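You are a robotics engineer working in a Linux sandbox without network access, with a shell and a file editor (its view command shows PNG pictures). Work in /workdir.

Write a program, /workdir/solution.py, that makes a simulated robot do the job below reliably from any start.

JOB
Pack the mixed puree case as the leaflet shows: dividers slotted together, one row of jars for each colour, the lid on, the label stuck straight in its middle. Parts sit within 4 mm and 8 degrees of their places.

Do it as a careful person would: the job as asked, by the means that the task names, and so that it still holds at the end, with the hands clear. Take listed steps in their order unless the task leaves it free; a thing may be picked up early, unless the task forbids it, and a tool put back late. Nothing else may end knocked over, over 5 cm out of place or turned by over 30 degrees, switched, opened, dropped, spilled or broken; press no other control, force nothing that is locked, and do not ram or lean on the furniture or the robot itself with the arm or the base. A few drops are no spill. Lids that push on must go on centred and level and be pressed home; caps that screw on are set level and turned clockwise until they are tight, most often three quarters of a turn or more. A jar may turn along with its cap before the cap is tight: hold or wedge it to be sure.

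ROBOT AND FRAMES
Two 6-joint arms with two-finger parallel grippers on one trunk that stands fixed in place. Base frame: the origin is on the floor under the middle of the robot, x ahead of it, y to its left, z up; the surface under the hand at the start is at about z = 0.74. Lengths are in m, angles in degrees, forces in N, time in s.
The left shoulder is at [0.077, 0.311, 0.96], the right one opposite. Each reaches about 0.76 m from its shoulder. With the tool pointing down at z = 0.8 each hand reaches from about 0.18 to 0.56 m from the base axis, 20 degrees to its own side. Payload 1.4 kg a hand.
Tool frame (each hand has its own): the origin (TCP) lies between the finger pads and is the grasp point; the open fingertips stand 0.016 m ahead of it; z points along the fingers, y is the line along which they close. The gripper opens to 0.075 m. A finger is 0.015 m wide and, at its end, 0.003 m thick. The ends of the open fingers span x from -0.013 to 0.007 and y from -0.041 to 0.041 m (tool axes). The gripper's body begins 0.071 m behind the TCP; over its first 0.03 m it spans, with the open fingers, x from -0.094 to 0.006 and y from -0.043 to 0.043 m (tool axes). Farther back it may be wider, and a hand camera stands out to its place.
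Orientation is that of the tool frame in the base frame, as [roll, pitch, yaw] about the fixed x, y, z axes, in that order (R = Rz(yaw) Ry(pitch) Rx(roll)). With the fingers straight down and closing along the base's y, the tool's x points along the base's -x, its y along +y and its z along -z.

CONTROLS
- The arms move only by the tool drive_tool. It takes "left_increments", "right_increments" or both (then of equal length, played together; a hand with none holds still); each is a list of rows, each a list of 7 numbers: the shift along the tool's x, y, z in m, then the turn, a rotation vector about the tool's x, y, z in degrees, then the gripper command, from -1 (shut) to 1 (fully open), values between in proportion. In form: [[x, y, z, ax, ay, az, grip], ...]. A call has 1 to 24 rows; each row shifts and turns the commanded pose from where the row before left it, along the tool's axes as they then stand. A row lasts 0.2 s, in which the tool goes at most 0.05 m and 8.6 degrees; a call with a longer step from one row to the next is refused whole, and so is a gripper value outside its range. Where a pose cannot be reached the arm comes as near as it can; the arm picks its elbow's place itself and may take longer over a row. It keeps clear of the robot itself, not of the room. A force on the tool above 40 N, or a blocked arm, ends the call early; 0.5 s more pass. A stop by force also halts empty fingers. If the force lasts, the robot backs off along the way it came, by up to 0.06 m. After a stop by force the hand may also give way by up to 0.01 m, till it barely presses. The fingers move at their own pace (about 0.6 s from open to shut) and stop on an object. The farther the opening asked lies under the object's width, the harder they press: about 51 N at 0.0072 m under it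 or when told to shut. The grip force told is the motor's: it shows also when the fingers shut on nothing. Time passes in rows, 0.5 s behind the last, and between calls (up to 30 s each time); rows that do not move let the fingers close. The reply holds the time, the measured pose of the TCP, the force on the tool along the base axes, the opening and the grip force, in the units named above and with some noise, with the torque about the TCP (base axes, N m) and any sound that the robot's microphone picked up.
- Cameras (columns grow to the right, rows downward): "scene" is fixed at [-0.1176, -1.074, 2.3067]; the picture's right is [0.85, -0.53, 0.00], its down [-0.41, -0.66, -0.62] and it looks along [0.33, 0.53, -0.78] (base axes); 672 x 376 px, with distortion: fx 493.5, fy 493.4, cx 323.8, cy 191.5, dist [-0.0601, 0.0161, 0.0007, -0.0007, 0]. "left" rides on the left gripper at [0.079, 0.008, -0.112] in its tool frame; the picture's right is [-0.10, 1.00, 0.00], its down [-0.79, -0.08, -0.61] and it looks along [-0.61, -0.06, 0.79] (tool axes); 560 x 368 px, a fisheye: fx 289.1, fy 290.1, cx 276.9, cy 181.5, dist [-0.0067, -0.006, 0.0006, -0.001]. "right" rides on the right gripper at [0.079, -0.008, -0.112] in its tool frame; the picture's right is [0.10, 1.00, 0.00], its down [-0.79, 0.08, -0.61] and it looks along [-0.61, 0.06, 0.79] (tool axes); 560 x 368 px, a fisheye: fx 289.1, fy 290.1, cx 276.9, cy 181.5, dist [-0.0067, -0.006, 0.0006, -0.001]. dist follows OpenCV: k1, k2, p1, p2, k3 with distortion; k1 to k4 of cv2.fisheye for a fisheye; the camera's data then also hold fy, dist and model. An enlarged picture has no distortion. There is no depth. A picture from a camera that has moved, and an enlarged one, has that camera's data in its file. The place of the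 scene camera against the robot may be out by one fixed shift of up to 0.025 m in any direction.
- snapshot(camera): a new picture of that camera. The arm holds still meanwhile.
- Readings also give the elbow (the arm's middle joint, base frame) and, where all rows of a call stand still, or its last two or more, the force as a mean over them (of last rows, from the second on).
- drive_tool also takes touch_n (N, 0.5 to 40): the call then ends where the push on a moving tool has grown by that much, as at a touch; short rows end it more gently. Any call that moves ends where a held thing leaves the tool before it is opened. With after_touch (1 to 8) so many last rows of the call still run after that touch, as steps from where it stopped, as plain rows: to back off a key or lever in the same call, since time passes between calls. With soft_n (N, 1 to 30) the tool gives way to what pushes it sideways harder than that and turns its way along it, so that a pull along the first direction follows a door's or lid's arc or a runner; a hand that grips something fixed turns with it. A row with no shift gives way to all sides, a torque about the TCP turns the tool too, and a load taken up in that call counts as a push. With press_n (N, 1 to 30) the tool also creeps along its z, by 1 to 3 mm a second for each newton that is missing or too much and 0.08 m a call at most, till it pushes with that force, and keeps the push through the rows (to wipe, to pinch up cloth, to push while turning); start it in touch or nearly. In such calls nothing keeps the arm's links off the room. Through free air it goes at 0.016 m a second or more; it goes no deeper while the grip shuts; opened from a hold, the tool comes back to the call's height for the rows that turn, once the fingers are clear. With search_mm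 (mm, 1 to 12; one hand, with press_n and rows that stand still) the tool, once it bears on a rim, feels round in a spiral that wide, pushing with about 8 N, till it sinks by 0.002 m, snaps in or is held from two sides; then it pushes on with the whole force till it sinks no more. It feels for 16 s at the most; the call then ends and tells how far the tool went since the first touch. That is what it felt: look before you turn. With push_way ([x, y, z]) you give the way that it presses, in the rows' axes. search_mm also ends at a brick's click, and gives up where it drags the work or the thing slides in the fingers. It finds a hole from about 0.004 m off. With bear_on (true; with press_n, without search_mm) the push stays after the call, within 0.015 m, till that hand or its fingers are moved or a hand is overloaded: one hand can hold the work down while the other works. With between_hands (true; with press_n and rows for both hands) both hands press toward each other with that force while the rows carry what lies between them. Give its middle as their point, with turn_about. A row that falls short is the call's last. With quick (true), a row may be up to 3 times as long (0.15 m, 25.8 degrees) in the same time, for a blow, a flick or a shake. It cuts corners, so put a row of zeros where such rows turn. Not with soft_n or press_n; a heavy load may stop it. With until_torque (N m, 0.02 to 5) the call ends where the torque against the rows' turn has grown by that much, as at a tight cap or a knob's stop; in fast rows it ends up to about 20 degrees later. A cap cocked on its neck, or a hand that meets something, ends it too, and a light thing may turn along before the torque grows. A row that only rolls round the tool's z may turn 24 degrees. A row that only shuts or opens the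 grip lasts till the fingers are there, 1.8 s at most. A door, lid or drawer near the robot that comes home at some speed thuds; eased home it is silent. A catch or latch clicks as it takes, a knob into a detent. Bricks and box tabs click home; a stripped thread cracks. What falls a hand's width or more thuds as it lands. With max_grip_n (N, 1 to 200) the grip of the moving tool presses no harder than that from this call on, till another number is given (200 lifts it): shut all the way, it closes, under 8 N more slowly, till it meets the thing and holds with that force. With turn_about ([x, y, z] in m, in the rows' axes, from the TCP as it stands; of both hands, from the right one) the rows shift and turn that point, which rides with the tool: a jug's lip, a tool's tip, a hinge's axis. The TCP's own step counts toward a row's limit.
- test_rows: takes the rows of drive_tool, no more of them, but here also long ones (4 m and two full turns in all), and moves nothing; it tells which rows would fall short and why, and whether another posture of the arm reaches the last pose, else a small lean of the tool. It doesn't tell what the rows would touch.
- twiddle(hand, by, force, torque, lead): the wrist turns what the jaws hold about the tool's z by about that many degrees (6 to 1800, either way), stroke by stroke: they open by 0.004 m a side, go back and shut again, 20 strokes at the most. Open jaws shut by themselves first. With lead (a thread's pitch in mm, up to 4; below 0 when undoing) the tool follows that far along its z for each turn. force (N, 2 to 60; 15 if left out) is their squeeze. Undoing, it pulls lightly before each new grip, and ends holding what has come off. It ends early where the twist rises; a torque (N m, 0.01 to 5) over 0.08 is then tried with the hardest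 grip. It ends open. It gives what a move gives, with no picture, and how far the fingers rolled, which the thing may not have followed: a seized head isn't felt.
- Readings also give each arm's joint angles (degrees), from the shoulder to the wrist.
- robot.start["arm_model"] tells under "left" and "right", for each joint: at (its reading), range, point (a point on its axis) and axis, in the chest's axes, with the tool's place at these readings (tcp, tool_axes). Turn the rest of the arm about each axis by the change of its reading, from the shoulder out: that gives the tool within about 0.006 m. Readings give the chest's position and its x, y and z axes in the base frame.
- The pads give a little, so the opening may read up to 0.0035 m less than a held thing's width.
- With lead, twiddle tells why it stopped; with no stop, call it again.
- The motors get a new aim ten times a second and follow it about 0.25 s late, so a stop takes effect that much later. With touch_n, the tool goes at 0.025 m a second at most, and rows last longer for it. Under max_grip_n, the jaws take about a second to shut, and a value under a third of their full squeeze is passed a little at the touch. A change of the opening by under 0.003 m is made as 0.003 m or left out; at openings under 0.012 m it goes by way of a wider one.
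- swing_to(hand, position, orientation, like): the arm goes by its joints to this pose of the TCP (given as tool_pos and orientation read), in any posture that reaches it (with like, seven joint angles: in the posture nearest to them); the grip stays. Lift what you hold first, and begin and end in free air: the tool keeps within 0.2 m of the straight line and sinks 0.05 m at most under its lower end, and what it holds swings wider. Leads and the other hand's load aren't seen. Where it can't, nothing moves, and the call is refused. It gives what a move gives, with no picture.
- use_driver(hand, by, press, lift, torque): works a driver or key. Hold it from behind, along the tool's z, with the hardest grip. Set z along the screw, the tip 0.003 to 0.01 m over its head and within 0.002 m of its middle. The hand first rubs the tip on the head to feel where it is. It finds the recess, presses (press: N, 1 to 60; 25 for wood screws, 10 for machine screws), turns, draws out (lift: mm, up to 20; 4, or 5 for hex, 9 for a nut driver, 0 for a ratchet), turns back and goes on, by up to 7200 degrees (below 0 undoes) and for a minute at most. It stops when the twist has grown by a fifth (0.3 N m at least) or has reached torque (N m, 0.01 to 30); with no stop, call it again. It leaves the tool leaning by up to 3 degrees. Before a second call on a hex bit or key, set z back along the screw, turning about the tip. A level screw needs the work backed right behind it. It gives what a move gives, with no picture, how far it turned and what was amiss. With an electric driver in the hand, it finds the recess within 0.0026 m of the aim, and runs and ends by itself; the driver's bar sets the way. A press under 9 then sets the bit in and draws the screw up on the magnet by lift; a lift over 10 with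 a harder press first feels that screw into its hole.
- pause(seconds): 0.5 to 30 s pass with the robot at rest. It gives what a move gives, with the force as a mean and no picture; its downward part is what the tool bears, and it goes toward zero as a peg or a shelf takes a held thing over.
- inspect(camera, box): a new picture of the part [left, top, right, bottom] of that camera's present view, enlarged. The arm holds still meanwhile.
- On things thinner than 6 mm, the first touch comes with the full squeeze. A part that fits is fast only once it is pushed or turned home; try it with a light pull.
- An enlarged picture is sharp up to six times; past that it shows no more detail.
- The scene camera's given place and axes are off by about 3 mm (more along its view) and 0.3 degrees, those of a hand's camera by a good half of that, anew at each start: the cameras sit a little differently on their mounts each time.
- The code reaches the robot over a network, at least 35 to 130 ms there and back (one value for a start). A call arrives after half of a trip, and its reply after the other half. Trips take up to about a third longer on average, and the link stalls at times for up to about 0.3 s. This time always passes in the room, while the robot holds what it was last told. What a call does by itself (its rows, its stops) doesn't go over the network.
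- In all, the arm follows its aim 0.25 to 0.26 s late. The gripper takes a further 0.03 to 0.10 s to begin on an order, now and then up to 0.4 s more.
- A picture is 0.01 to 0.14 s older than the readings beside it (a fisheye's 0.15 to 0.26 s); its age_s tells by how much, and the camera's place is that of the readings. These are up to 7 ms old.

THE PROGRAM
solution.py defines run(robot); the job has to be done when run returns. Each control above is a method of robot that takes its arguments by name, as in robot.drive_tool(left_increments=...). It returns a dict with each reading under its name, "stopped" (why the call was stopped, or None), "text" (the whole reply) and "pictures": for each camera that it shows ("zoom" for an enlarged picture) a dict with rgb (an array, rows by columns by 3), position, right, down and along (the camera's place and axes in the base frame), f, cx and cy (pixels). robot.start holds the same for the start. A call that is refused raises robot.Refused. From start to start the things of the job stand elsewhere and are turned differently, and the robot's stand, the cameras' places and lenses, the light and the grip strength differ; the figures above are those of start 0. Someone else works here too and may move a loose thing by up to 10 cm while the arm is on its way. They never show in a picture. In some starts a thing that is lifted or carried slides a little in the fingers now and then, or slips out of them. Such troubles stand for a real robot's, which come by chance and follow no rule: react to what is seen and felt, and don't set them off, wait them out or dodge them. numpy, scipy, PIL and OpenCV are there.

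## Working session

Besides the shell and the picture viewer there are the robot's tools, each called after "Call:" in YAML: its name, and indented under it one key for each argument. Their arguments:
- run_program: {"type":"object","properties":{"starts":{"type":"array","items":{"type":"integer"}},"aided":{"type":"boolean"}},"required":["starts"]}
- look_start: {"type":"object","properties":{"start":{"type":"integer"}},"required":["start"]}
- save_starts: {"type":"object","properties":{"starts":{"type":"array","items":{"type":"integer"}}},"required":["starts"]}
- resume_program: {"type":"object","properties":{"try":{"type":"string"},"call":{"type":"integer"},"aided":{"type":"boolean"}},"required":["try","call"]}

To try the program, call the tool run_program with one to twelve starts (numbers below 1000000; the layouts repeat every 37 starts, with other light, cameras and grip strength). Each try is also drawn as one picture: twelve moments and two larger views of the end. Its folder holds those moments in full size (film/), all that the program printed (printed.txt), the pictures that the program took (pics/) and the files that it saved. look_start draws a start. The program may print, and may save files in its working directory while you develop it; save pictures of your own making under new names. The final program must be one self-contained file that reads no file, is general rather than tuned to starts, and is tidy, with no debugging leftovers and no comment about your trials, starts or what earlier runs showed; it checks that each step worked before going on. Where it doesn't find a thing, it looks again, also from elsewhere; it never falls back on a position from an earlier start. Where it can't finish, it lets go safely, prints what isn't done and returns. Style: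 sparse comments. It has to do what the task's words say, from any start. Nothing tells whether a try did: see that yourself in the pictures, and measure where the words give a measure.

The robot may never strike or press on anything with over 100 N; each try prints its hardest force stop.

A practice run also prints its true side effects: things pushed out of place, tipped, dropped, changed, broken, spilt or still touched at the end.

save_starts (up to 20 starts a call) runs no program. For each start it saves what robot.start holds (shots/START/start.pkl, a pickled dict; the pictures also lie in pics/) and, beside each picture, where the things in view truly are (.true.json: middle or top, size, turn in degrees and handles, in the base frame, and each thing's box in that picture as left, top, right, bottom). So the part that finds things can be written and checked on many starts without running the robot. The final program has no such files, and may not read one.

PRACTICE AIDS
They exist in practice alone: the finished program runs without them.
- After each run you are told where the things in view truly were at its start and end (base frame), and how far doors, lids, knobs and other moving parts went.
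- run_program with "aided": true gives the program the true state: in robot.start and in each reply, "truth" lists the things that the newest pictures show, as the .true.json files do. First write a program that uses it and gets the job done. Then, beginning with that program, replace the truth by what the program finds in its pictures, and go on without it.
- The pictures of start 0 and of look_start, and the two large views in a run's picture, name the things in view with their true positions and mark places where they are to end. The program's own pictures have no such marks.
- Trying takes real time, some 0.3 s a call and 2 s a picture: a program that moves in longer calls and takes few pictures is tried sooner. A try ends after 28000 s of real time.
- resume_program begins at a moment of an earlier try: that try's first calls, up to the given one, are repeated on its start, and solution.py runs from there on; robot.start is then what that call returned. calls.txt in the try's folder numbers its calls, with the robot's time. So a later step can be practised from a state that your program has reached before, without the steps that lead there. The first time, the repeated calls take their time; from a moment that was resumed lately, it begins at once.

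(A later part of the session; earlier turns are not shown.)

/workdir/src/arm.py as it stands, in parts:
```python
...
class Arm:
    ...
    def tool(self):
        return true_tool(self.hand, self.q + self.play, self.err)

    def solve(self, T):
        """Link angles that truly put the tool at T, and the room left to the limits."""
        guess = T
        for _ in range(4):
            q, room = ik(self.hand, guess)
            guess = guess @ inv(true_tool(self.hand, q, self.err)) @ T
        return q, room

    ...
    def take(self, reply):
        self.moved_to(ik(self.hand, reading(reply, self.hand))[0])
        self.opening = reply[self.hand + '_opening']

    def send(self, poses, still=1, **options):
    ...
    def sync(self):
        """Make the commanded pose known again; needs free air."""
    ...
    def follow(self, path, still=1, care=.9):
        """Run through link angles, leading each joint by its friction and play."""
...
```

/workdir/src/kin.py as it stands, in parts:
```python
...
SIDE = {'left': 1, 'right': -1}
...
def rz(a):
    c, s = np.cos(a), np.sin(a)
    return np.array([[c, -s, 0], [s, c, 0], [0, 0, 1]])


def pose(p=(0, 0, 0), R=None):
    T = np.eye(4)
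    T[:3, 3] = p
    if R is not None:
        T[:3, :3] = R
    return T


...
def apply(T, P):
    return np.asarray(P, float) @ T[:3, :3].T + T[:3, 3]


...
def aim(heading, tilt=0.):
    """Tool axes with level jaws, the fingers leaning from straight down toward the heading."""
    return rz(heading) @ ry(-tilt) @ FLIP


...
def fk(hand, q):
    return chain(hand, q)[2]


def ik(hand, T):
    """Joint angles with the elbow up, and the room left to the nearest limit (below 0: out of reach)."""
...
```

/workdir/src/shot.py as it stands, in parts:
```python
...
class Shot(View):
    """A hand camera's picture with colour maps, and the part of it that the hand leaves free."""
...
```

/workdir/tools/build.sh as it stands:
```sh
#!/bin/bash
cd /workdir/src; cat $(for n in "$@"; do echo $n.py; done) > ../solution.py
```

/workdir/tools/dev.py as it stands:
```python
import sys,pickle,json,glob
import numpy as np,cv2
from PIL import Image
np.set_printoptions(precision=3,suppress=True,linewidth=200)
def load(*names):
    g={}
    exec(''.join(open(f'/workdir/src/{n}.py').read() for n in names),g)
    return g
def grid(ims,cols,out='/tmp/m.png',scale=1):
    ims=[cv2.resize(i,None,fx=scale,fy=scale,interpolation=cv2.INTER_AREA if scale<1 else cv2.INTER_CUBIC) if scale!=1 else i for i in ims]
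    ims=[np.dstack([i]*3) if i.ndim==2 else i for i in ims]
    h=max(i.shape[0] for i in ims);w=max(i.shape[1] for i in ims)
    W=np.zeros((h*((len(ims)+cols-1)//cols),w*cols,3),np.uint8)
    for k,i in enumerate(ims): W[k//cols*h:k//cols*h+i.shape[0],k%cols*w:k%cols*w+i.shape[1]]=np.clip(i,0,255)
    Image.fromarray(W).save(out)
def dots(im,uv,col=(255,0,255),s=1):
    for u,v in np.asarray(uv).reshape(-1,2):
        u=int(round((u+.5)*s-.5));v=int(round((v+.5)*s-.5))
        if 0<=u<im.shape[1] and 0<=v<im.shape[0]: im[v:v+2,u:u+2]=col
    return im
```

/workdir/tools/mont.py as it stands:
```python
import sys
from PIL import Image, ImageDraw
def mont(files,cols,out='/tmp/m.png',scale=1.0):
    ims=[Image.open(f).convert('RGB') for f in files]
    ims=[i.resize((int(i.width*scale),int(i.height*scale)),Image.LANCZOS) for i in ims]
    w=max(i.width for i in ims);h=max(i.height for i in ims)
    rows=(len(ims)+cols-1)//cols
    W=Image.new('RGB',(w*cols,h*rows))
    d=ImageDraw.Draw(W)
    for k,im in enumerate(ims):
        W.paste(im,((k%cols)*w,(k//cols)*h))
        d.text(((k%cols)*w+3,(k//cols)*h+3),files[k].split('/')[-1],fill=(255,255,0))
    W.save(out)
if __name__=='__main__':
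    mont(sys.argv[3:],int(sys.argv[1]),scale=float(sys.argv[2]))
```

View /workdir/start0/pics/000_scene.png

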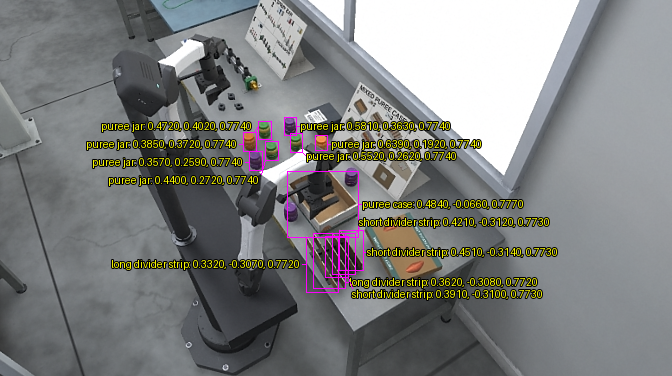

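```bash
cd /workdir && ls shots/0 shots/0/pics runs/004_start18/pics runs/005_start7/pics; python3 -c "
import json
for s in (0,1):
    t=json.load(open(f'shots/{s}/pics/000_scene.true.json'))
    t=t if isinstance(t,list) else t.get('things',t)
    for x in t: print(x)
"; python3 -c "
import pickle,numpy as np
for s in range(20):
    p=pickle.load(open(f'shots/{s}/start.pkl','rb'))
    print(s,p['left_tool_pos'],p['right_tool_pos'],p['pictures']['scene']['position'],p['pictures']['scene']['rgb'].shape)
"
```

```text
runs/004_start18/pics:
000_left.json
000_left.png
000_right.json
000_right.png
000_scene.json
000_scene.png
002_zoom.json
002_zoom.png
004_zoom.json
004_zoom.png
007_zoom.json
007_zoom.png
009_zoom.json
009_zoom.png
013_right.json
013_right.png
015_right.json
015_right.png
018_right.json
018_right.png
020_right.json
020_right.png
023_right.json
023_right.png
025_right.json
025_right.png
027_right.json
027_right.png
030_right.json
030_right.png
032_right.json
032_right.png
034_right.json
034_right.png
037_right.json
037_right.png
038_zoom.json
038_zoom.png
041_right.json
041_right.png
044_right.json
044_right.png
045_zoom.json
045_zoom.png
047_right.json
047_right.png
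048_right.json
048_right.png
049_zoom.json
049_zoom.png

runs/005_start7/pics:
000_left.json
000_left.png
000_right.json
000_right.png
000_scene.json
000_scene.png
002_right.json
002_right.png
004_right.json
004_right.png
007_right.json
007_right.png
009_right.json
009_right.png
010_zoom.json
010_zoom.png
014_left.json
014_left.png
015_zoom.json
015_zoom.png
017_left.json
017_left.png
018_zoom.json
018_zoom.png
020_left.json
020_left.png
023_left.json
023_left.png
024_zoom.json
024_zoom.png
025_zoom.json
025_zoom.png

shots/0:
pics
start.pkl

shots/0/pics:
000_left.json
000_left.png
000_left.true.json
000_right.json
000_right.png
000_right.true.json
000_scene.json
000_scene.png
000_scene.true.json
{'name': 'puree case', 'centre': [0.484, -0.066, 0.777], 'size': [0.241, 0.176, 0.075], 'yaw': -89.0, 'tilt': 0, 'foot_top_z': [0.74, 0.815], 'box': [287, 171, 358, 237]}
{'name': 'long divider strip', 'centre': [0.332, -0.307, 0.772], 'size': [0.23, 0.003, 0.048], 'yaw': -94.0, 'tilt': 0, 'foot_top_z': [0.748, 0.796], 'box': [306, 237, 338, 292]}
{'name': 'long divider strip', 'centre': [0.362, -0.308, 0.772], 'size': [0.23, 0.003, 0.048], 'yaw': -94.0, 'tilt': 0, 'foot_top_z': [0.748, 0.796], 'box': [313, 233, 345, 288]}
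{'name': 'short divider strip', 'centre': [0.391, -0.31, 0.773], 'size': [0.165, 0.003, 0.05], 'yaw': -94.0, 'tilt': 0, 'foot_top_z': [0.748, 0.798], 'box': [325, 236, 348, 277]}
{'name': 'short divider strip', 'centre': [0.421, -0.312, 0.773], 'size': [0.165, 0.003, 0.05], 'yaw': -94.0, 'tilt': 0, 'foot_top_z': [0.748, 0.798], 'box': [332, 233, 355, 274]}
{'name': 'short divider strip', 'centre': [0.451, -0.314, 0.773], 'size': [0.165, 0.003, 0.05], 'yaw': -94.0, 'tilt': 0, 'foot_top_z': [0.748, 0.798], 'box': [339, 230, 363, 270]}
{'name': 'puree jar', 'centre': [0.385, 0.372, 0.774], 'size': [0.052, 0.051, 0.068], 'yaw': 77.0, 'tilt': 0, 'foot_top_z': [0.74, 0.808], 'box': [243, 132, 256, 151]}
{'name': 'puree jar', 'centre': [0.639, 0.192, 0.774], 'size': [0.052, 0.051, 0.068], 'yaw': -55.0, 'tilt': 0, 'foot_top_z': [0.74, 0.808], 'box': [315, 135, 327, 150]}
{'name': 'puree jar', 'centre': [0.348, 0.119, 0.774], 'size': [0.052, 0.051, 0.068], 'yaw': -125.0, 'tilt': 0, 'foot_top_z': [0.74, 0.808]}
{'name': 'puree jar', 'centre': [0.454, 0.104, 0.774], 'size': [0.052, 0.051, 0.068], 'yaw': -73.0, 'tilt': 0, 'foot_top_z': [0.74, 0.808]}
{'name': 'puree jar', 'centre': [0.472, 0.402, 0.774], 'size': [0.052, 0.051, 0.068], 'yaw': -42.0, 'tilt': 0, 'foot_top_z': [0.74, 0.808], 'box': [258, 121, 271, 139]}
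{'name': 'puree jar', 'centre': [0.552, 0.262, 0.774], 'size': [0.052, 0.051, 0.068], 'yaw': 167.0, 'tilt': 0, 'foot_top_z': [0.74, 0.808], 'box': [290, 133, 302, 152]}
{'name': 'puree jar', 'centre': [0.44, 0.272, 0.774], 'size': [0.052, 0.051, 0.068], 'yaw': 44.0, 'tilt': 0, 'foot_top_z': [0.74, 0.808], 'box': [265, 141, 278, 160]}
{'name': 'puree jar', 'centre': [0.544, 0.172, 0.774], 'size': [0.052, 0.051, 0.068], 'yaw': -94.0, 'tilt': 0, 'foot_top_z': [0.74, 0.808]}
{'name': 'puree jar', 'centre': [0.581, 0.363, 0.774], 'size': [0.052, 0.051, 0.068], 'yaw': 158.0, 'tilt': 0, 'foot_top_z': [0.74, 0.808], 'box': [284, 117, 296, 135]}
{'name': 'puree jar', 'centre': [0.357, 0.259, 0.774], 'size': [0.052, 0.051, 0.068], 'yaw': 7.0, 'tilt': 0, 'foot_top_z': [0.74, 0.808], 'box': [249, 151, 262, 170]}
{'name': 'puree case', 'centre': [0.477, -0.153, 0.777], 'size': [0.241, 0.176, 0.075], 'yaw': 179.0, 'tilt': 0, 'foot_top_z': [0.74, 0.815], 'box': [255, 147, 382, 245]}
{'name': 'long divider strip', 'centre': [0.248, -0.398, 0.772], 'size': [0.23, 0.003, 0.048], 'yaw': -89.0, 'tilt': 0, 'foot_top_z': [0.748, 0.796], 'box': [251, 261, 315, 365]}
{'name': 'long divider strip', 'centre': [0.278, -0.397, 0.772], 'size': [0.23, 0.003, 0.048], 'yaw': -89.0, 'tilt': 0, 'foot_top_z': [0.748, 0.796], 'box': [265, 254, 330, 356]}
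{'name': 'short divider strip', 'centre': [0.308, -0.397, 0.773], 'size': [0.165, 0.003, 0.05], 'yaw': -89.0, 'tilt': 0, 'foot_top_z': [0.748, 0.798], 'box': [286, 258, 334, 334]}
{'name': 'short divider strip', 'centre': [0.338, -0.396, 0.773], 'size': [0.165, 0.003, 0.05], 'yaw': -89.0, 'tilt': 0, 'foot_top_z': [0.748, 0.798], 'box': [299, 252, 348, 326]}
{'name': 'short divider strip', 'centre': [0.368, -0.396, 0.773], 'size': [0.165, 0.003, 0.05], 'yaw': -89.0, 'tilt': 0, 'foot_top_z': [0.748, 0.798], 'box': [312, 246, 362, 319]}
{'name': 'puree jar', 'centre': [0.261, 0.265, 0.774], 'size': [0.052, 0.051, 0.068], 'yaw': 54.0, 'tilt': 0, 'foot_top_z': [0.74, 0.808], 'box': [165, 125, 187, 154]}
{'name': 'puree jar', 'centre': [0.39, 0.066, 0.774], 'size': [0.052, 0.051, 0.068], 'yaw': 88.0, 'tilt': 0, 'foot_top_z': [0.74, 0.808], 'box': [236, 145, 257, 175]}
{'name': 'puree jar', 'centre': [0.445, 0.169, 0.774], 'size': [0.052, 0.051, 0.068], 'yaw': -21.0, 'tilt': 0, 'foot_top_z': [0.74, 0.808], 'box': [251, 136, 259, 150]}
{'name': 'puree jar', 'centre': [0.26, -0.019, 0.774], 'size': [0.052, 0.051, 0.068], 'yaw': 20.0, 'tilt': 0, 'foot_top_z': [0.74, 0.808], 'box': [199, 177, 223, 211]}
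{'name': 'puree jar', 'centre': [0.415, 0.437, 0.774], 'size': [0.052, 0.051, 0.068], 'yaw': 136.0, 'tilt': 0, 'foot_top_z': [0.74, 0.808], 'box': [198, 89, 216, 114]}
{'name': 'puree jar', 'centre': [0.551, 0.062, 0.774], 'size': [0.052, 0.051, 0.068], 'yaw': -138.0, 'tilt': 0, 'foot_top_z': [0.74, 0.808], 'box': [291, 128, 310, 157]}
{'name': 'puree jar', 'centre': [0.336, 0.167, 0.774], 'size': [0.052, 0.051, 0.068], 'yaw': 143.0, 'tilt': 0, 'foot_top_z': [0.74, 0.808], 'box': [203, 133, 224, 160]}
{'name': 'puree jar', 'centre': [0.299, 0.075, 0.774], 'size': [0.052, 0.051, 0.068], 'yaw': 122.0, 'tilt': 0, 'foot_top_z': [0.74, 0.808], 'box': [202, 153, 224, 183]}
{'name': 'puree jar', 'centre': [0.428, 0.311, 0.774], 'size': [0.052, 0.051, 0.068], 'yaw': 160.0, 'tilt': 0, 'foot_top_z': [0.74, 0.808], 'box': [216, 109, 235, 130]}
{'name': 'puree jar', 'centre': [0.28, 0.402, 0.774], 'size': [0.052, 0.051, 0.068], 'yaw': 118.0, 'tilt': 0, 'foot_top_z': [0.74, 0.808], 'box': [158, 104, 179, 130]}
0 [0.2695, 0.4595, 1.0113] [0.3392, -0.1995, 0.9745] [-0.1176 -1.074   2.3067] (376, 672, 3)
1 [0.2752, 0.4476, 0.9734] [0.2922, -0.1589, 0.9978] [ 0.0538 -0.8613  1.4353] (376, 672, 3)
2 [0.268, 0.4581, 0.9715] [0.3103, -0.117, 0.9749] [-0.47    1.2695  1.826 ] (376, 672, 3)
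3 [0.2913, 0.4212, 0.9743] [0.2868, -0.1693, 1.0078] [ 0.0597 -1.373   2.0387] (376, 672, 3)
4 [0.2971, 0.1528, 1.0238] [0.2998, -0.1412, 0.9758] [-0.7934  1.4714  2.1489] (376, 672, 3)
5 [0.2809, 0.4327, 0.9717] [0.2938, -0.157, 0.9747] [-0.0075 -0.2989  2.231 ] (376, 672, 3)
6 [0.2419, 0.4857, 0.9709] [0.2811, -0.4368, 0.9716] [-0.3753  1.1445  2.078 ] (376, 672, 3)
7 [0.2998, 0.1415, 0.9758] [0.3032, -0.1338, 0.9764] [0.0845 0.7955 1.4879] (376, 672, 3)
8 [0.2581, 0.4701, 0.9732] [0.3111, -0.1177, 1.0005] [-0.3586  1.9078  2.08  ] (376, 672, 3)
9 [0.3473, 0.2711, 0.9759] [0.319, -0.0957, 0.976] [-0.2013  1.2072  2.086 ] (376, 672, 3)
10 [0.287, 0.429, 1.0191] [0.318, -0.2315, 0.975] [-0.3005 -1.0016  1.6687] (376, 672, 3)
11 [0.291, 0.4147, 0.969] [0.3328, -0.2107, 0.9756] [-0.0939 -0.1917  2.2567] (376, 672, 3)
12 [0.2799, 0.4361, 0.9718] [0.2949, -0.1516, 0.9744] [ 0.2495 -0.92    1.5167] (376, 672, 3)
13 [0.2966, 0.4118, 0.9718] [0.2211, -0.5096, 1.0148] [-0.1237 -1.0174  2.3192] (376, 672, 3)
14 [0.2795, 0.1851, 1.0186] [0.2691, -0.0354, 0.9994] [0.0143 0.8385 1.5202] (376, 672, 3)
15 [0.3015, 0.1383, 0.9755] [0.2708, -0.4519, 0.9725] [-0.0289  0.981   1.7242] (376, 672, 3)
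16 [0.2718, 0.4478, 0.9744] [0.2455, -0.1192, 1.0282] [ 0.1326 -0.939   1.4979] (376, 672, 3)
17 [0.3138, 0.1178, 0.9747] [0.2942, -0.1573, 1.0015] [-0.0477 -1.2847  2.1042] (376, 672, 3)
18 [0.2555, 0.4733, 0.9732] [0.3124, -0.1119, 0.9761] [ 0.0313 -0.7977  1.4209] (376, 672, 3)
19 [0.3052, 0.1419, 0.9787] [0.3032, -0.139, 1.0084] [ 0.2115 -0.762   1.6829] (376, 672, 3)
```

```bash
cd /workdir && python3 tools/mont.py 3 0.85 runs/004_start18/pics/{013,018,027,032,037,044}_right.png
```

```text
(no output)
```

View /tmp/m.png

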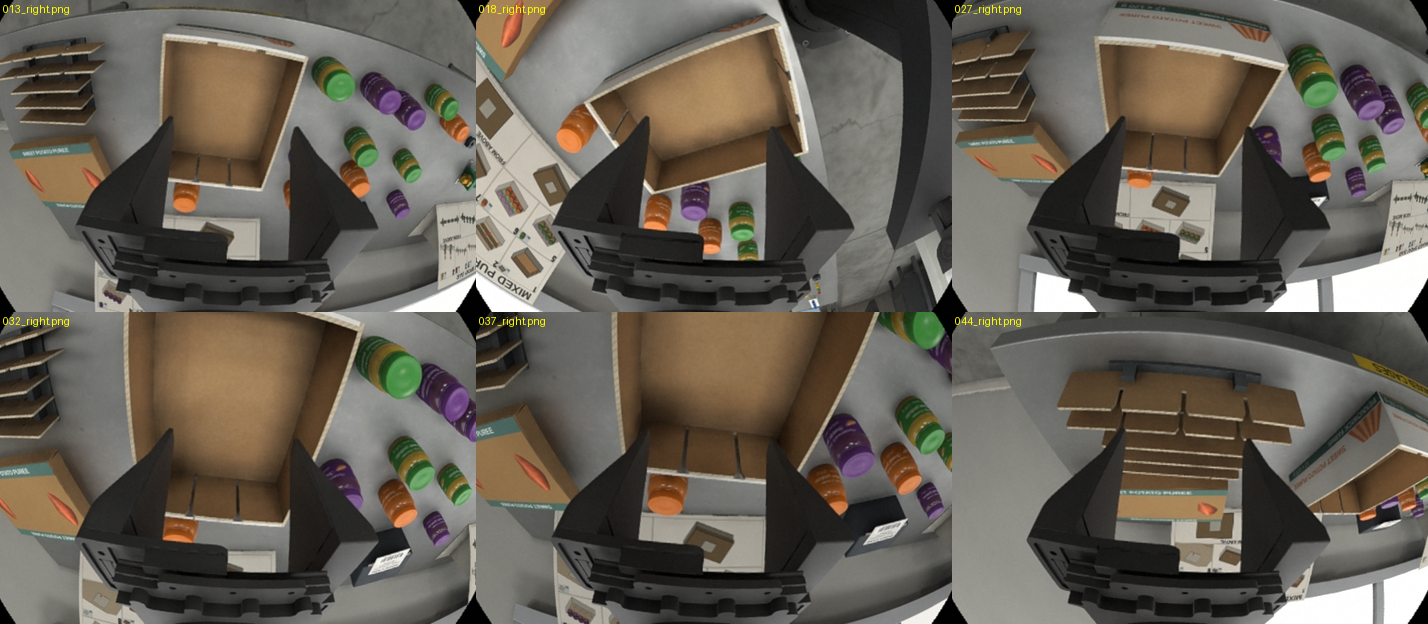

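```bash
cd /workdir && cat > src/xh.py <<'EOF'
import pickle
D=np.radians
def joint_move(arm,T):
    a=arm.q+arm.play;b=arm.solve(T)[0];n=int(abs(b-a).max()/.1+np.linalg.norm(T[:3,3]-arm.tool()[:3,3])/.05)+2
    s=np.arange(1,n+1)/n;s=.5*s+.5*(3*s*s-2*s**3)
    arm.follow([a+(b-a)*k for k in s],still=2)
def run(robot):
    arms={h:Arm(robot,h) for h in SIDE};log=[]
    for a in arms.values(): a.sync()
    joint_move(arms['left'],pose([0.28,0.42,0.98],aim(0)))
    a=arms['right']
    for T in (pose([.48,-.12,.92],aim(.9,.25)),pose([.36,-.35,.9],aim(0,.1))):
        joint_move(a,T)
        c=ik(a.hand,a.cmd)[0]
        for step,n in [(.5,6),(.15,8),(-.15,24),(.15,24),(-.5,10),(.5,10),(.05,6),(-2.5,1),(-.1,4),(2.5,1),(.1,4)]:
            for k in range(n):
                c=c+D(step)
                r=a.send([fk(a.hand,c)],1);a.take(r)
                log.append((r['clock'],c.copy(),a.q.copy()))
        for k in range(3):
            r=robot.pause(seconds=1);a.take(r);log.append((r['clock'],c.copy(),a.q.copy()))
    pickle.dump(log,open('log.pkl','wb'))
EOF
tools/build.sh kin view track shot arm world xh
```

```text
(no output)
```

Call:
run_program:
  starts: [3]
  aided: true

```text
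start 3: the program ran to its end; ended at 206 s after 207 calls; force stops 0; side effects: none; picture: runs/008_start3/film.png
truly, at the start (base frame, m): puree case middle [0.563, -0.067, 0.777], turned -2.0 degrees; long divider strip middle [0.34, -0.339, 0.772], turned -96.0 degrees; long divider strip middle [0.369, -0.343, 0.772], turned -96.0 degrees; short divider strip middle [0.399, -0.346, 0.773], turned -96.0 degrees; short divider strip middle [0.429, -0.35, 0.773], turned -96.0 degrees; short divider strip middle [0.459, -0.353, 0.773], turned -96.0 degrees; puree jar middle [0.552, 0.255, 0.774], turned -74.0 degrees; puree jar middle [0.528, 0.348, 0.774], turned 146.0 degrees; puree jar middle [0.365, -0.15, 0.774], turned 87.0 degrees; puree jar middle [0.44, 0.12, 0.774], turned -116.0 degrees; puree jar middle [0.477, 0.255, 0.774], turned -97.0 degrees; puree jar middle [0.628, 0.085, 0.774], turned 175.0 degrees; puree jar middle [0.528, 0.099, 0.774], turned 21.0 degrees; puree jar middle [0.417, 0.501, 0.774], turned 139.0 degrees; puree jar middle [0.626, 0.173, 0.774], turned -121.0 degrees; puree jar middle [0.353, 0.219, 0.774], turned -79.0 degrees
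truly, at the end (base frame, m): puree case middle [0.563, -0.067, 0.777], turned -2.0 degrees; long divider strip middle [0.34, -0.339, 0.772], turned -96.0 degrees; long divider strip middle [0.369, -0.343, 0.772], turned -96.0 degrees; short divider strip middle [0.399, -0.346, 0.773], turned -96.0 degrees; short divider strip middle [0.429, -0.35, 0.773], turned -96.0 degrees; short divider strip middle [0.459, -0.353, 0.773], turned -96.0 degrees; puree jar middle [0.552, 0.255, 0.774], turned -74.0 degrees; puree jar middle [0.528, 0.348, 0.774], turned 146.0 degrees; puree jar middle [0.365, -0.15, 0.774], turned 87.0 degrees; puree jar middle [0.44, 0.12, 0.774], turned -116.0 degrees; puree jar middle [0.477, 0.255, 0.774], turned -97.0 degrees; puree jar middle [0.628, 0.085, 0.774], turned 175.0 degrees; puree jar middle [0.528, 0.099, 0.774], turned 21.0 degrees; puree jar middle [0.417, 0.501, 0.774], turned 139.0 degrees; puree jar middle [0.626, 0.173, 0.774], turned -121.0 degrees; puree jar middle [0.353, 0.219, 0.774], turned -79.0 degrees
```

```bash
cd /workdir && python3 -c "
import pickle,numpy as np
np.set_printoptions(precision=2,suppress=True,linewidth=200,formatter={'float':lambda x:'%5.2f'%x})
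L=pickle.load(open('runs/008_start3/log.pkl','rb'))
L=L[:101]
c0=L[0][1];q0=L[0][2]
for i,(t,c,q) in enumerate(L):
    print('%5.2f'%np.degrees(c-c0)[0],'lag',np.degrees(c-q),'dq',np.degrees(q-L[max(0,i-1)][2]))
"
```

```text
 0.00 lag [-0.02  1.22  0.07 -0.38  0.47  0.31] dq [ 0.00  0.00  0.00  0.00  0.00  0.00]
 0.50 lag [ 0.21  1.49  0.23 -0.03  0.70  0.40] dq [ 0.27  0.23  0.34  0.15  0.27  0.41]
 1.00 lag [ 0.46  1.44  0.33  0.53  0.65  0.35] dq [ 0.26  0.55  0.40 -0.06  0.54  0.54]
 1.50 lag [ 0.26  1.21  0.59  0.54  0.88  0.48] dq [ 0.69  0.73  0.24  0.48  0.28  0.37]
 2.00 lag [ 0.32  1.29  0.18  0.53  0.64  0.52] dq [ 0.45  0.42  0.92  0.51  0.74  0.46]
 2.50 lag [ 0.36  1.45  0.27  0.81  0.56  0.46] dq [ 0.46  0.34  0.41  0.23  0.58  0.56]
 2.65 lag [ 0.52  1.27  0.09  0.58  0.53  0.60] dq [-0.01  0.33  0.33  0.38  0.18  0.01]
 2.80 lag [ 0.47  1.36  0.33  0.60  0.56  0.43] dq [ 0.19  0.07 -0.09  0.13  0.12  0.32]
 2.95 lag [ 0.34  1.48  0.40  0.71  0.68  0.55] dq [ 0.29  0.03  0.07  0.04  0.04  0.03]
 3.10 lag [ 0.49  1.46  0.35  0.68  0.69  0.65] dq [ 0.00  0.17  0.21  0.18  0.14  0.05]
 3.25 lag [ 0.46  1.24  0.50  0.50  0.73  0.41] dq [ 0.18  0.37  0.00  0.33  0.11  0.39]
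 3.40 lag [ 0.57  1.01  0.31  0.10  0.73  0.59] dq [ 0.03  0.38  0.33  0.55  0.15 -0.03]
 3.55 lag [ 0.45  1.17  0.03  0.35  0.80  0.48] dq [ 0.27 -0.01  0.43 -0.10  0.08  0.26]
 3.70 lag [ 0.56  1.25  0.25  0.31  0.47  0.52] dq [ 0.04  0.08 -0.07  0.19  0.48  0.11]
 3.55 lag [ 0.37  1.03 -0.10  0.19  0.34  0.30] dq [ 0.04  0.07  0.20 -0.04 -0.02  0.07]
 3.40 lag [ 0.22  0.83 -0.19 -0.05  0.24  0.15] dq [ 0.00  0.05 -0.06  0.09 -0.05 -0.00]
 3.25 lag [ 0.10  0.65 -0.21 -0.15  0.13  0.08] dq [-0.03  0.03 -0.13 -0.05 -0.04 -0.08]
 3.10 lag [ 0.06  0.53 -0.41 -0.29 -0.02 -0.08] dq [-0.11 -0.03  0.05 -0.02  0.00  0.01]
 2.95 lag [ 0.03  0.36 -0.44 -0.17 -0.16 -0.22] dq [-0.12  0.02 -0.12 -0.26 -0.01 -0.01]
 2.80 lag [-0.05  0.16 -0.55 -0.41 -0.26 -0.44] dq [-0.06  0.05 -0.03  0.08 -0.05  0.07]
 2.65 lag [-0.18  0.10 -0.65 -0.46 -0.43 -0.50] dq [-0.02 -0.09 -0.05 -0.10  0.02 -0.10]
 2.50 lag [-0.29 -0.03 -0.56 -0.50 -0.56 -0.56] dq [-0.05 -0.02 -0.24 -0.11 -0.02 -0.08]
 2.35 lag [-0.43 -0.23 -0.60 -0.45 -0.50 -0.59] dq [-0.01  0.05 -0.11 -0.20 -0.21 -0.12]
 2.20 lag [-0.40 -0.28 -0.81 -0.42 -0.38 -0.38] dq [-0.18 -0.10  0.06 -0.18 -0.28 -0.36]
 2.05 lag [-0.43 -0.40 -0.92 -0.14 -0.48 -0.51] dq [-0.12 -0.03 -0.04 -0.43 -0.05 -0.03]
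 1.90 lag [-0.34 -0.52 -0.93 -0.32 -0.66 -0.39] dq [-0.24 -0.03 -0.14  0.03  0.03 -0.27]
 1.75 lag [-0.38 -0.72 -0.86 -0.48 -0.56 -0.52] dq [-0.11  0.05 -0.22  0.02 -0.26 -0.02]
 1.60 lag [-0.35 -0.88 -0.43 -0.33 -0.48 -0.37] dq [-0.18  0.01 -0.58 -0.30 -0.23 -0.30]
 1.45 lag [-0.38 -0.99 -0.12 -0.50 -0.59 -0.59] dq [-0.12 -0.05 -0.45  0.02 -0.04  0.08]
 1.30 lag [-0.50 -1.06 -0.33 -0.54 -0.55 -0.55] dq [-0.03 -0.08  0.06 -0.11 -0.19 -0.19]
 1.15 lag [-0.58 -1.26 -0.36 -0.68 -0.44 -0.36] dq [-0.07  0.06 -0.12 -0.00 -0.26 -0.35]
 1.00 lag [-0.41 -1.39 -0.50 -0.78 -0.64 -0.53] dq [-0.32 -0.02 -0.01 -0.05  0.05  0.02]
 0.85 lag [-0.53 -1.45 -0.69 -0.56 -0.52 -0.35] dq [-0.02 -0.09  0.04 -0.38 -0.28 -0.32]
 0.70 lag [-0.42 -1.62 -0.75 -0.60 -0.55 -0.54] dq [-0.26  0.02 -0.09 -0.11 -0.12  0.04]
 0.55 lag [-0.43 -1.75 -0.85 -0.30 -0.46 -0.29] dq [-0.15 -0.02 -0.05 -0.45 -0.24 -0.40]
 0.40 lag [-0.29 -1.85 -0.56 -0.51 -0.64 -0.48] dq [-0.29 -0.05 -0.44  0.06  0.03  0.04]
 0.25 lag [-0.45 -1.58 -0.18 -0.46 -0.63 -0.51] dq [ 0.01 -0.41 -0.53 -0.19 -0.17 -0.13]
 0.10 lag [-0.46 -1.52 -0.56 -0.32 -0.52 -0.37] dq [-0.14 -0.22  0.24 -0.29 -0.25 -0.29]
 0.25 lag [-0.28 -1.29 -0.46  0.02 -0.39 -0.23] dq [-0.03 -0.08  0.05 -0.19  0.01  0.01]
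 0.40 lag [-0.16 -1.04 -0.36  0.22 -0.28 -0.04] dq [ 0.03 -0.09  0.05 -0.05  0.04 -0.04]
 0.55 lag [ 0.02 -1.02 -0.00  0.23 -0.24 -0.02] dq [-0.03  0.13 -0.21  0.14  0.11  0.13]
 0.70 lag [-0.02 -0.93  0.08  0.28 -0.07  0.19] dq [ 0.19  0.06  0.06  0.09 -0.02 -0.06]
 0.85 lag [ 0.07 -0.74  0.05  0.21  0.05  0.27] dq [ 0.06 -0.04  0.19  0.22  0.03  0.07]
 1.00 lag [ 0.16 -0.58  0.18  0.37  0.21  0.47] dq [ 0.06 -0.01  0.01 -0.01 -0.01 -0.06]
 1.15 lag [ 0.28 -0.49  0.38  0.28  0.34  0.43] dq [ 0.03  0.06 -0.05  0.25  0.01  0.19]
 1.30 lag [ 0.41 -0.27  0.21  0.45  0.49  0.48] dq [ 0.02 -0.07  0.32 -0.02 -0.00  0.10]
 1.45 lag [ 0.54 -0.11  0.25  0.60  0.47  0.64] dq [ 0.02 -0.01  0.11 -0.00  0.17 -0.00]
 1.60 lag [ 0.43 -0.02  0.47  0.16  0.66  0.50] dq [ 0.26  0.06 -0.07  0.59 -0.04  0.29]
 1.75 lag [ 0.47  0.09  0.21  0.27  0.77  0.70] dq [ 0.10  0.04  0.40  0.04  0.05 -0.05]
 1.90 lag [ 0.46  0.29  0.18  0.49  0.65  0.51] dq [ 0.16 -0.05  0.18 -0.06  0.26  0.35]
 2.05 lag [ 0.55  0.31  0.49 -0.10  0.76  0.65] dq [ 0.06  0.13 -0.15  0.74  0.04  0.01]
 2.20 lag [ 0.53  0.47  0.56  0.10  0.74  0.47] dq [ 0.18 -0.01  0.08 -0.06  0.17  0.33]
 2.35 lag [ 0.37  0.59  0.63  0.22  0.70  0.40] dq [ 0.30  0.03  0.08  0.03  0.19  0.21]
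 2.50 lag [ 0.38  0.77  0.59 -0.01  0.71  0.54] dq [ 0.15 -0.03  0.19  0.38  0.14  0.01]
 2.65 lag [ 0.40  0.88  0.58  0.01  0.71  0.69] dq [ 0.13  0.04  0.16  0.13  0.15  0.01]
 2.80 lag [ 0.34  1.10 -0.12  0.31  0.69  0.38] dq [ 0.21 -0.07  0.85 -0.15  0.17  0.45]
 2.95 lag [ 0.47  1.19  0.09  0.40  0.74  0.44] dq [ 0.02  0.06 -0.05  0.06  0.09  0.09]
 3.10 lag [ 0.58  1.33  0.20  0.42  0.78  0.62] dq [ 0.05  0.01  0.04  0.13  0.12 -0.02]
 3.25 lag [ 0.46  1.46  0.35  0.49  0.82  0.52] dq [ 0.26  0.02 -0.00  0.08  0.10  0.25]
 3.40 lag [ 0.61  1.42  0.57  0.35  0.52  0.61] dq [ 0.00  0.19 -0.07  0.29  0.46  0.06]
 3.55 lag [ 0.44  1.37  0.47  0.31  0.65  0.43] dq [ 0.31  0.20  0.24  0.19  0.01  0.34]
 3.70 lag [ 0.43  1.64 -0.18  0.55  0.59  0.58] dq [ 0.17 -0.12  0.81 -0.08  0.21 -0.01]
 3.20 lag [ 0.08  1.09 -0.47 -0.20  0.14  0.03] dq [-0.15  0.06 -0.21  0.25 -0.05  0.05]
 2.70 lag [-0.23  0.59 -0.91 -0.28 -0.17 -0.32] dq [-0.20 -0.01 -0.06 -0.42 -0.19 -0.15]
 2.20 lag [-0.23  0.14 -0.69 -0.73 -0.70 -0.75] dq [-0.49 -0.05 -0.72 -0.05  0.02 -0.07]
 1.70 lag [-0.38 -0.27 -1.23 -0.53 -0.49 -0.60] dq [-0.35 -0.09  0.04 -0.70 -0.71 -0.65]
 1.20 lag [-0.38 -0.73 -1.02 -0.68 -0.40 -0.58] dq [-0.50 -0.04 -0.71 -0.35 -0.59 -0.52]
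 0.70 lag [-0.37 -1.12 -0.92 -0.71 -0.57 -0.58] dq [-0.51 -0.11 -0.60 -0.47 -0.33 -0.50]
 0.20 lag [-0.45 -1.65 -0.45 -0.84 -0.46 -0.55] dq [-0.42  0.03 -0.97 -0.37 -0.61 -0.52]
-0.30 lag [-0.38 -1.19 -1.04 -0.17 -0.64 -0.52] dq [-0.58 -0.97  0.09 -1.18 -0.32 -0.53]
-0.80 lag [-0.38 -1.06 -1.41 -0.20 -0.61 -0.67] dq [-0.49 -0.62 -0.13 -0.47 -0.53 -0.35]
-1.30 lag [-0.46 -1.45 -1.03 -0.60 -0.40 -0.48] dq [-0.43 -0.11 -0.87 -0.10 -0.72 -0.69]
-0.80 lag [ 0.04 -0.96 -0.59 -0.01 -0.05 -0.07] dq [ 0.01  0.01  0.05 -0.09  0.16  0.09]
-0.30 lag [ 0.23 -0.51 -0.03  0.44  0.36  0.43] dq [ 0.31  0.04 -0.05  0.06  0.09 -0.00]
 0.20 lag [ 0.39  0.02  0.08  0.71  0.64  0.60] dq [ 0.33 -0.03  0.39  0.22  0.22  0.33]
 0.70 lag [ 0.39  0.30  0.52  0.38  0.81  0.49] dq [ 0.50  0.22  0.06  0.83  0.33  0.61]
 1.20 lag [ 0.39  0.85  0.16  0.68  0.76  0.57] dq [ 0.50 -0.05  0.86  0.20  0.55  0.42]
 1.70 lag [ 0.43  0.93  0.81 -0.18  0.70  0.46] dq [ 0.46  0.42 -0.14  1.36  0.57  0.62]
 2.20 lag [ 0.39  1.44  0.23  0.37  0.90  0.50] dq [ 0.55 -0.01  1.08 -0.05  0.30  0.46]
 2.70 lag [ 0.37  1.65  0.09  0.78  0.75  0.50] dq [ 0.51  0.29  0.64  0.09  0.65  0.50]
 3.20 lag [ 0.49  1.45  0.29  0.49  0.72  0.40] dq [ 0.39  0.70  0.30  0.79  0.53  0.60]
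 3.70 lag [ 0.33  1.47  0.23  0.35  0.68  0.59] dq [ 0.65  0.47  0.55  0.64  0.54  0.31]
 3.75 lag [ 0.36  1.55  0.23  0.36  0.64  0.55] dq [ 0.03 -0.03  0.05  0.04  0.09  0.08]
 3.80 lag [ 0.39  1.59  0.18  0.43  0.59  0.40] dq [ 0.02  0.01  0.10 -0.02  0.09  0.20]
 3.85 lag [ 0.42  1.61  0.15  0.46  0.61  0.46] dq [ 0.02  0.03  0.08  0.03  0.03 -0.01]
 3.90 lag [ 0.41  0.95  0.04  0.15  0.60  0.48] dq [ 0.05  0.70  0.16  0.36  0.06  0.04]
 3.95 lag [ 0.40  0.97  0.15  0.19  0.65  0.59] dq [ 0.06  0.03 -0.06  0.01 -0.00 -0.06]
 4.00 lag [ 0.40  1.07  0.12  0.34  0.65  0.59] dq [ 0.05 -0.05  0.08 -0.11  0.05  0.05]
 1.50 lag [-0.32 -1.17 -1.69 -0.06 -0.61 -0.68] dq [-1.78 -0.26 -0.70 -2.09 -1.24 -1.23]
 1.40 lag [-0.37 -1.32 -0.46 -0.17 -0.45 -0.31] dq [-0.04  0.06 -1.32  0.01 -0.26 -0.47]
 1.30 lag [-0.47 -1.40 -0.53 -0.32 -0.33 -0.40] dq [-0.00 -0.02 -0.04  0.04 -0.22 -0.01]
 1.20 lag [-0.45 -1.52 -0.50 -0.53 -0.43 -0.52] dq [-0.12  0.02 -0.13  0.11  0.00  0.02]
 1.10 lag [-0.37 -1.56 -0.46 -0.46 -0.51 -0.57] dq [-0.18 -0.06 -0.14 -0.17 -0.02 -0.05]
 3.60 lag [ 0.50  0.74  0.62  0.12  0.51  0.50] dq [ 1.63  0.20  1.42  1.92  1.48  1.43]
 3.70 lag [ 0.56  0.79  0.58  0.11  0.54  0.40] dq [ 0.04  0.05  0.14  0.11  0.07  0.19]
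 3.80 lag [ 0.50  0.92  0.51  0.19  0.61  0.46] dq [ 0.17 -0.03  0.17  0.01  0.03  0.05]
 3.90 lag [ 0.41  0.96  0.33  0.29  0.70  0.62] dq [ 0.18  0.06  0.28  0.00  0.01 -0.06]
 4.00 lag [ 0.37  1.05  0.33  0.30  0.68  0.64] dq [ 0.14  0.01  0.10  0.09  0.12  0.08]
 4.00 lag [ 0.34  1.07  0.25  0.34  0.68  0.56] dq [ 0.03 -0.02  0.08 -0.05  0.00  0.07]
 4.00 lag [ 0.32  1.00  0.35  0.24  0.73  0.59] dq [ 0.03  0.08 -0.10  0.11 -0.05 -0.02]
 4.00 lag [ 0.30  1.01  0.31  0.27  0.73  0.61] dq [ 0.02 -0.01  0.04 -0.03 -0.00 -0.02]
```

```bash
cd /workdir && cat > tools/reach.py <<'EOF'
import sys;sys.path.insert(0,'tools')
from dev import *
g=load('kin');globals().update(g);D=np.radians
def truth(s):
    t=json.load(open(f'/workdir/shots/{s}/pics/000_scene.true.json'))
    return t if isinstance(t,list) else t['things']
def best(hand,P,yaw,offs,tilts):
    out=None
    for tilt in tilts:
        for hd in (yaw,yaw+np.pi):
            for o in offs:
                p=np.array(P)-o*np.array([np.cos(hd),np.sin(hd),0])
                r=min(ik(hand,pose(p+[0,0,z],aim(hd,D(tilt))))[1] for z in (0,.085))
                if r>.05: return tilt,o
    return None
if __name__=='__main__':
  for s in range(20):
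    t=truth(s);c=t[0];Tc=pose(c['centre'][:2]+[.74],rz(D(c['yaw'])));y=D(c['yaw'])
    row=[]
    for v in (-.0285,.0285): row.append(best('right',apply(Tc,[0,v,.052]),y,(.0285,),(10,0,20,30,40,50,60)))
    for u in (-.057,0,.057): row.append(best('right',apply(Tc,[u,0,.054]),y+np.pi/2,(0,.05),(10,0,20,30,40,50,60)))
    rk=[best('right',k['centre'][:2]+[.796],D(k['yaw']),(0,),(10,0,20,30,40,50,60)) for k in t[1:6]]
    print(s,c['centre'][:2],c['yaw'],row,'rack',[r and r[0] for r in rk],t[1]['centre'][:2])
EOF
python3 tools/reach.py
```

```text
0 [0.484, -0.066] -89.0 [(10, 0.0285), (10, 0.0285), (10, 0.05), (10, 0), (10, 0)] rack [10, 10, 10, 10, 10] [0.332, -0.307]
1 [0.477, -0.153] 179.0 [(10, 0.0285), (10, 0.0285), (10, 0), (10, 0), (10, 0)] rack [10, 10, 10, 10, 10] [0.248, -0.398]
2 [0.474, -0.023] -94.0 [(10, 0.0285), (10, 0.0285), (10, 0.05), (10, 0), (10, 0)] rack [10, 10, 10, 10, 10] [0.353, -0.338]
3 [0.563, -0.067] -2.0 [(20, 0.0285), (30, 0.0285), (10, 0), (30, 0.05), None] rack [10, 10, 10, 10, 10] [0.34, -0.339]
4 [0.414, -0.052] 97.0 [(10, 0.0285), (10, 0.0285), (10, 0), (10, 0), (10, 0)] rack [10, 10, 10, 10, 10] [0.349, -0.312]
5 [0.499, -0.073] -89.0 [(10, 0.0285), (20, 0.0285), (10, 0.05), (10, 0), (10, 0)] rack [10, 10, 10, 10, 10] [0.346, -0.315]
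6 [0.447, -0.078] -84.0 [(10, 0.0285), (10, 0.0285), (10, 0), (10, 0), (10, 0)] rack [10, 10, 10, 10, 10] [0.324, -0.343]
7 [0.356, -0.059] -176.0 [(10, 0.0285), (10, 0.0285), (10, 0), (10, 0), (10, 0)] rack [10, 10, 10, 10, 10] [0.263, -0.35]
8 [0.393, -0.03] 162.0 [(10, 0.0285), (10, 0.0285), (10, 0), (10, 0), (10, 0)] rack [10, 10, 10, 10, 10] [0.296, -0.292]
9 [0.45, -0.073] 179.0 [(10, 0.0285), (10, 0.0285), (10, 0), (10, 0), (10, 0)] rack [10, 10, 10, 10, 10] [0.303, -0.356]
10 [0.467, -0.206] -86.0 [(10, 0.0285), (10, 0.0285), (10, 0), (10, 0), (10, 0)] rack [10, 10, 10, 10, 10] [0.312, -0.507]
11 [0.537, -0.153] -96.0 [(10, 0.0285), (20, 0.0285), (10, 0.05), (10, 0), (10, 0)] rack [10, 10, 10, 10, 10] [0.33, -0.409]
12 [0.456, -0.092] -95.0 [(10, 0.0285), (10, 0.0285), (10, 0), (10, 0), (10, 0)] rack [10, 10, 10, 10, 10] [0.294, -0.389]
13 [0.584, -0.188] -97.0 [(10, 0.0285), None, (20, 0.05), (10, 0.05), (10, 0.05)] rack [10, 10, 10, 10, 10] [0.394, -0.468]
14 [0.401, -0.051] -88.0 [(10, 0.0285), (10, 0.0285), (10, 0), (10, 0), (10, 0)] rack [10, 10, 10, 10, 10] [0.24, -0.299]
15 [0.547, -0.121] -93.0 [(10, 0.0285), (40, 0.0285), (10, 0.05), (10, 0.05), (10, 0)] rack [10, 10, 10, 10, 10] [0.419, -0.418]
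16 [0.499, -0.128] -86.0 [(10, 0.0285), (10, 0.0285), (10, 0), (10, 0), (10, 0)] rack [10, 10, 10, 10, 10] [0.339, -0.388]
17 [0.452, -0.128] -92.0 [(10, 0.0285), (10, 0.0285), (10, 0), (10, 0), (10, 0)] rack [10, 10, 10, 10, 10] [0.349, -0.405]
18 [0.446, -0.048] 176.0 [(10, 0.0285), (10, 0.0285), (10, 0.05), (10, 0), (10, 0)] rack [10, 10, 10, 10, 10] [0.342, -0.352]
19 [0.505, -0.121] 177.0 [(10, 0.0285), (10, 0.0285), (20, 0.05), (10, 0), (10, 0)] rack [10, 10, 10, 10, 10] [0.287, -0.369]
```

```bash
cd /workdir && cat > src/xv.py <<'EOF'
import pickle
np.set_printoptions(precision=2,suppress=True,linewidth=160)
D=np.radians
def look_pose(arm,P,dist,heading,lean):
    R=aim(heading,lean-D(19));ray=np.array([np.sin(lean)*np.cos(heading),np.sin(lean)*np.sin(heading),-np.cos(lean)])
    return pose(P-dist*ray-R@arm.mount[:3,3],R)
def joint_move(arm,T):
    a=arm.q+arm.play;b=arm.solve(T)[0];n=int(abs(b-a).max()/.1+np.linalg.norm(T[:3,3]-arm.tool()[:3,3])/.05)+2
    s=np.arange(1,n+1)/n;s=.5*s+.5*(3*s*s-2*s**3)
    arm.follow([a+(b-a)*k for k in s],still=2)
def run(robot):
    arms={h:Arm(robot,h) for h in SIDE};log=[]
    t=[x for x in robot.start['truth'] if x['name']=='puree case'][0]
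    C=np.array(t['centre'][:2]+[.815])
    for h,a in arms.items(): a.sync()
    def see(a,T,tag):
        if a.solve(T)[1]<.05: print('skip',tag);return
        joint_move(a,T)
        p=robot.snapshot(camera=a.hand)['pictures'][a.hand];s=Shot(p,a)
        log.append(dict(tag=tag,hand=a.hand,pic=p,opening=a.opening,link=s.link,mount=a.mount))
    L,R=arms['left'],arms['right']
    see(L,pose([.32,.46,1.07],aim(D(8),0)),'wide')
    see(R,pose([.30,-.46,1.07],aim(D(-5),-D(5))),'wide')
    see(R,pose([.42,-.30,1.05],aim(D(10),0)),'wide')
    see(R,pose([.29,-.12,1.07],aim(D(10),-D(5))),'wide')
    base=np.arctan2(C[1]+.3,C[0]-.06)
    for hd,lean,dist in [(0,28,.28),(55,28,.24),(-50,28,.24),(0,48,.22),(15,20,.2)]:
        see(R,look_pose(R,C,dist,base+D(hd),D(lean)),'case')
    joint_move(R,pose([.30,-.46,1.02],aim(0)))
    see(L,pose([.42,.28,1.05],aim(D(-10),0)),'wide')
    see(L,pose([.29,.12,1.07],aim(D(-10),-D(5))),'wide')
    base=np.arctan2(C[1]-.3,C[0]-.06)
    for hd,lean,dist in [(0,45,.3),(-40,45,.3),(35,35,.28)]:
        see(L,look_pose(L,C,dist,base+D(hd),D(lean)),'case')
    pickle.dump(dict(log=log,truth=robot.start['truth']),open('log.pkl','wb'))
EOF
tools/build.sh kin view track shot arm world xv
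```

```text
(no output)
```

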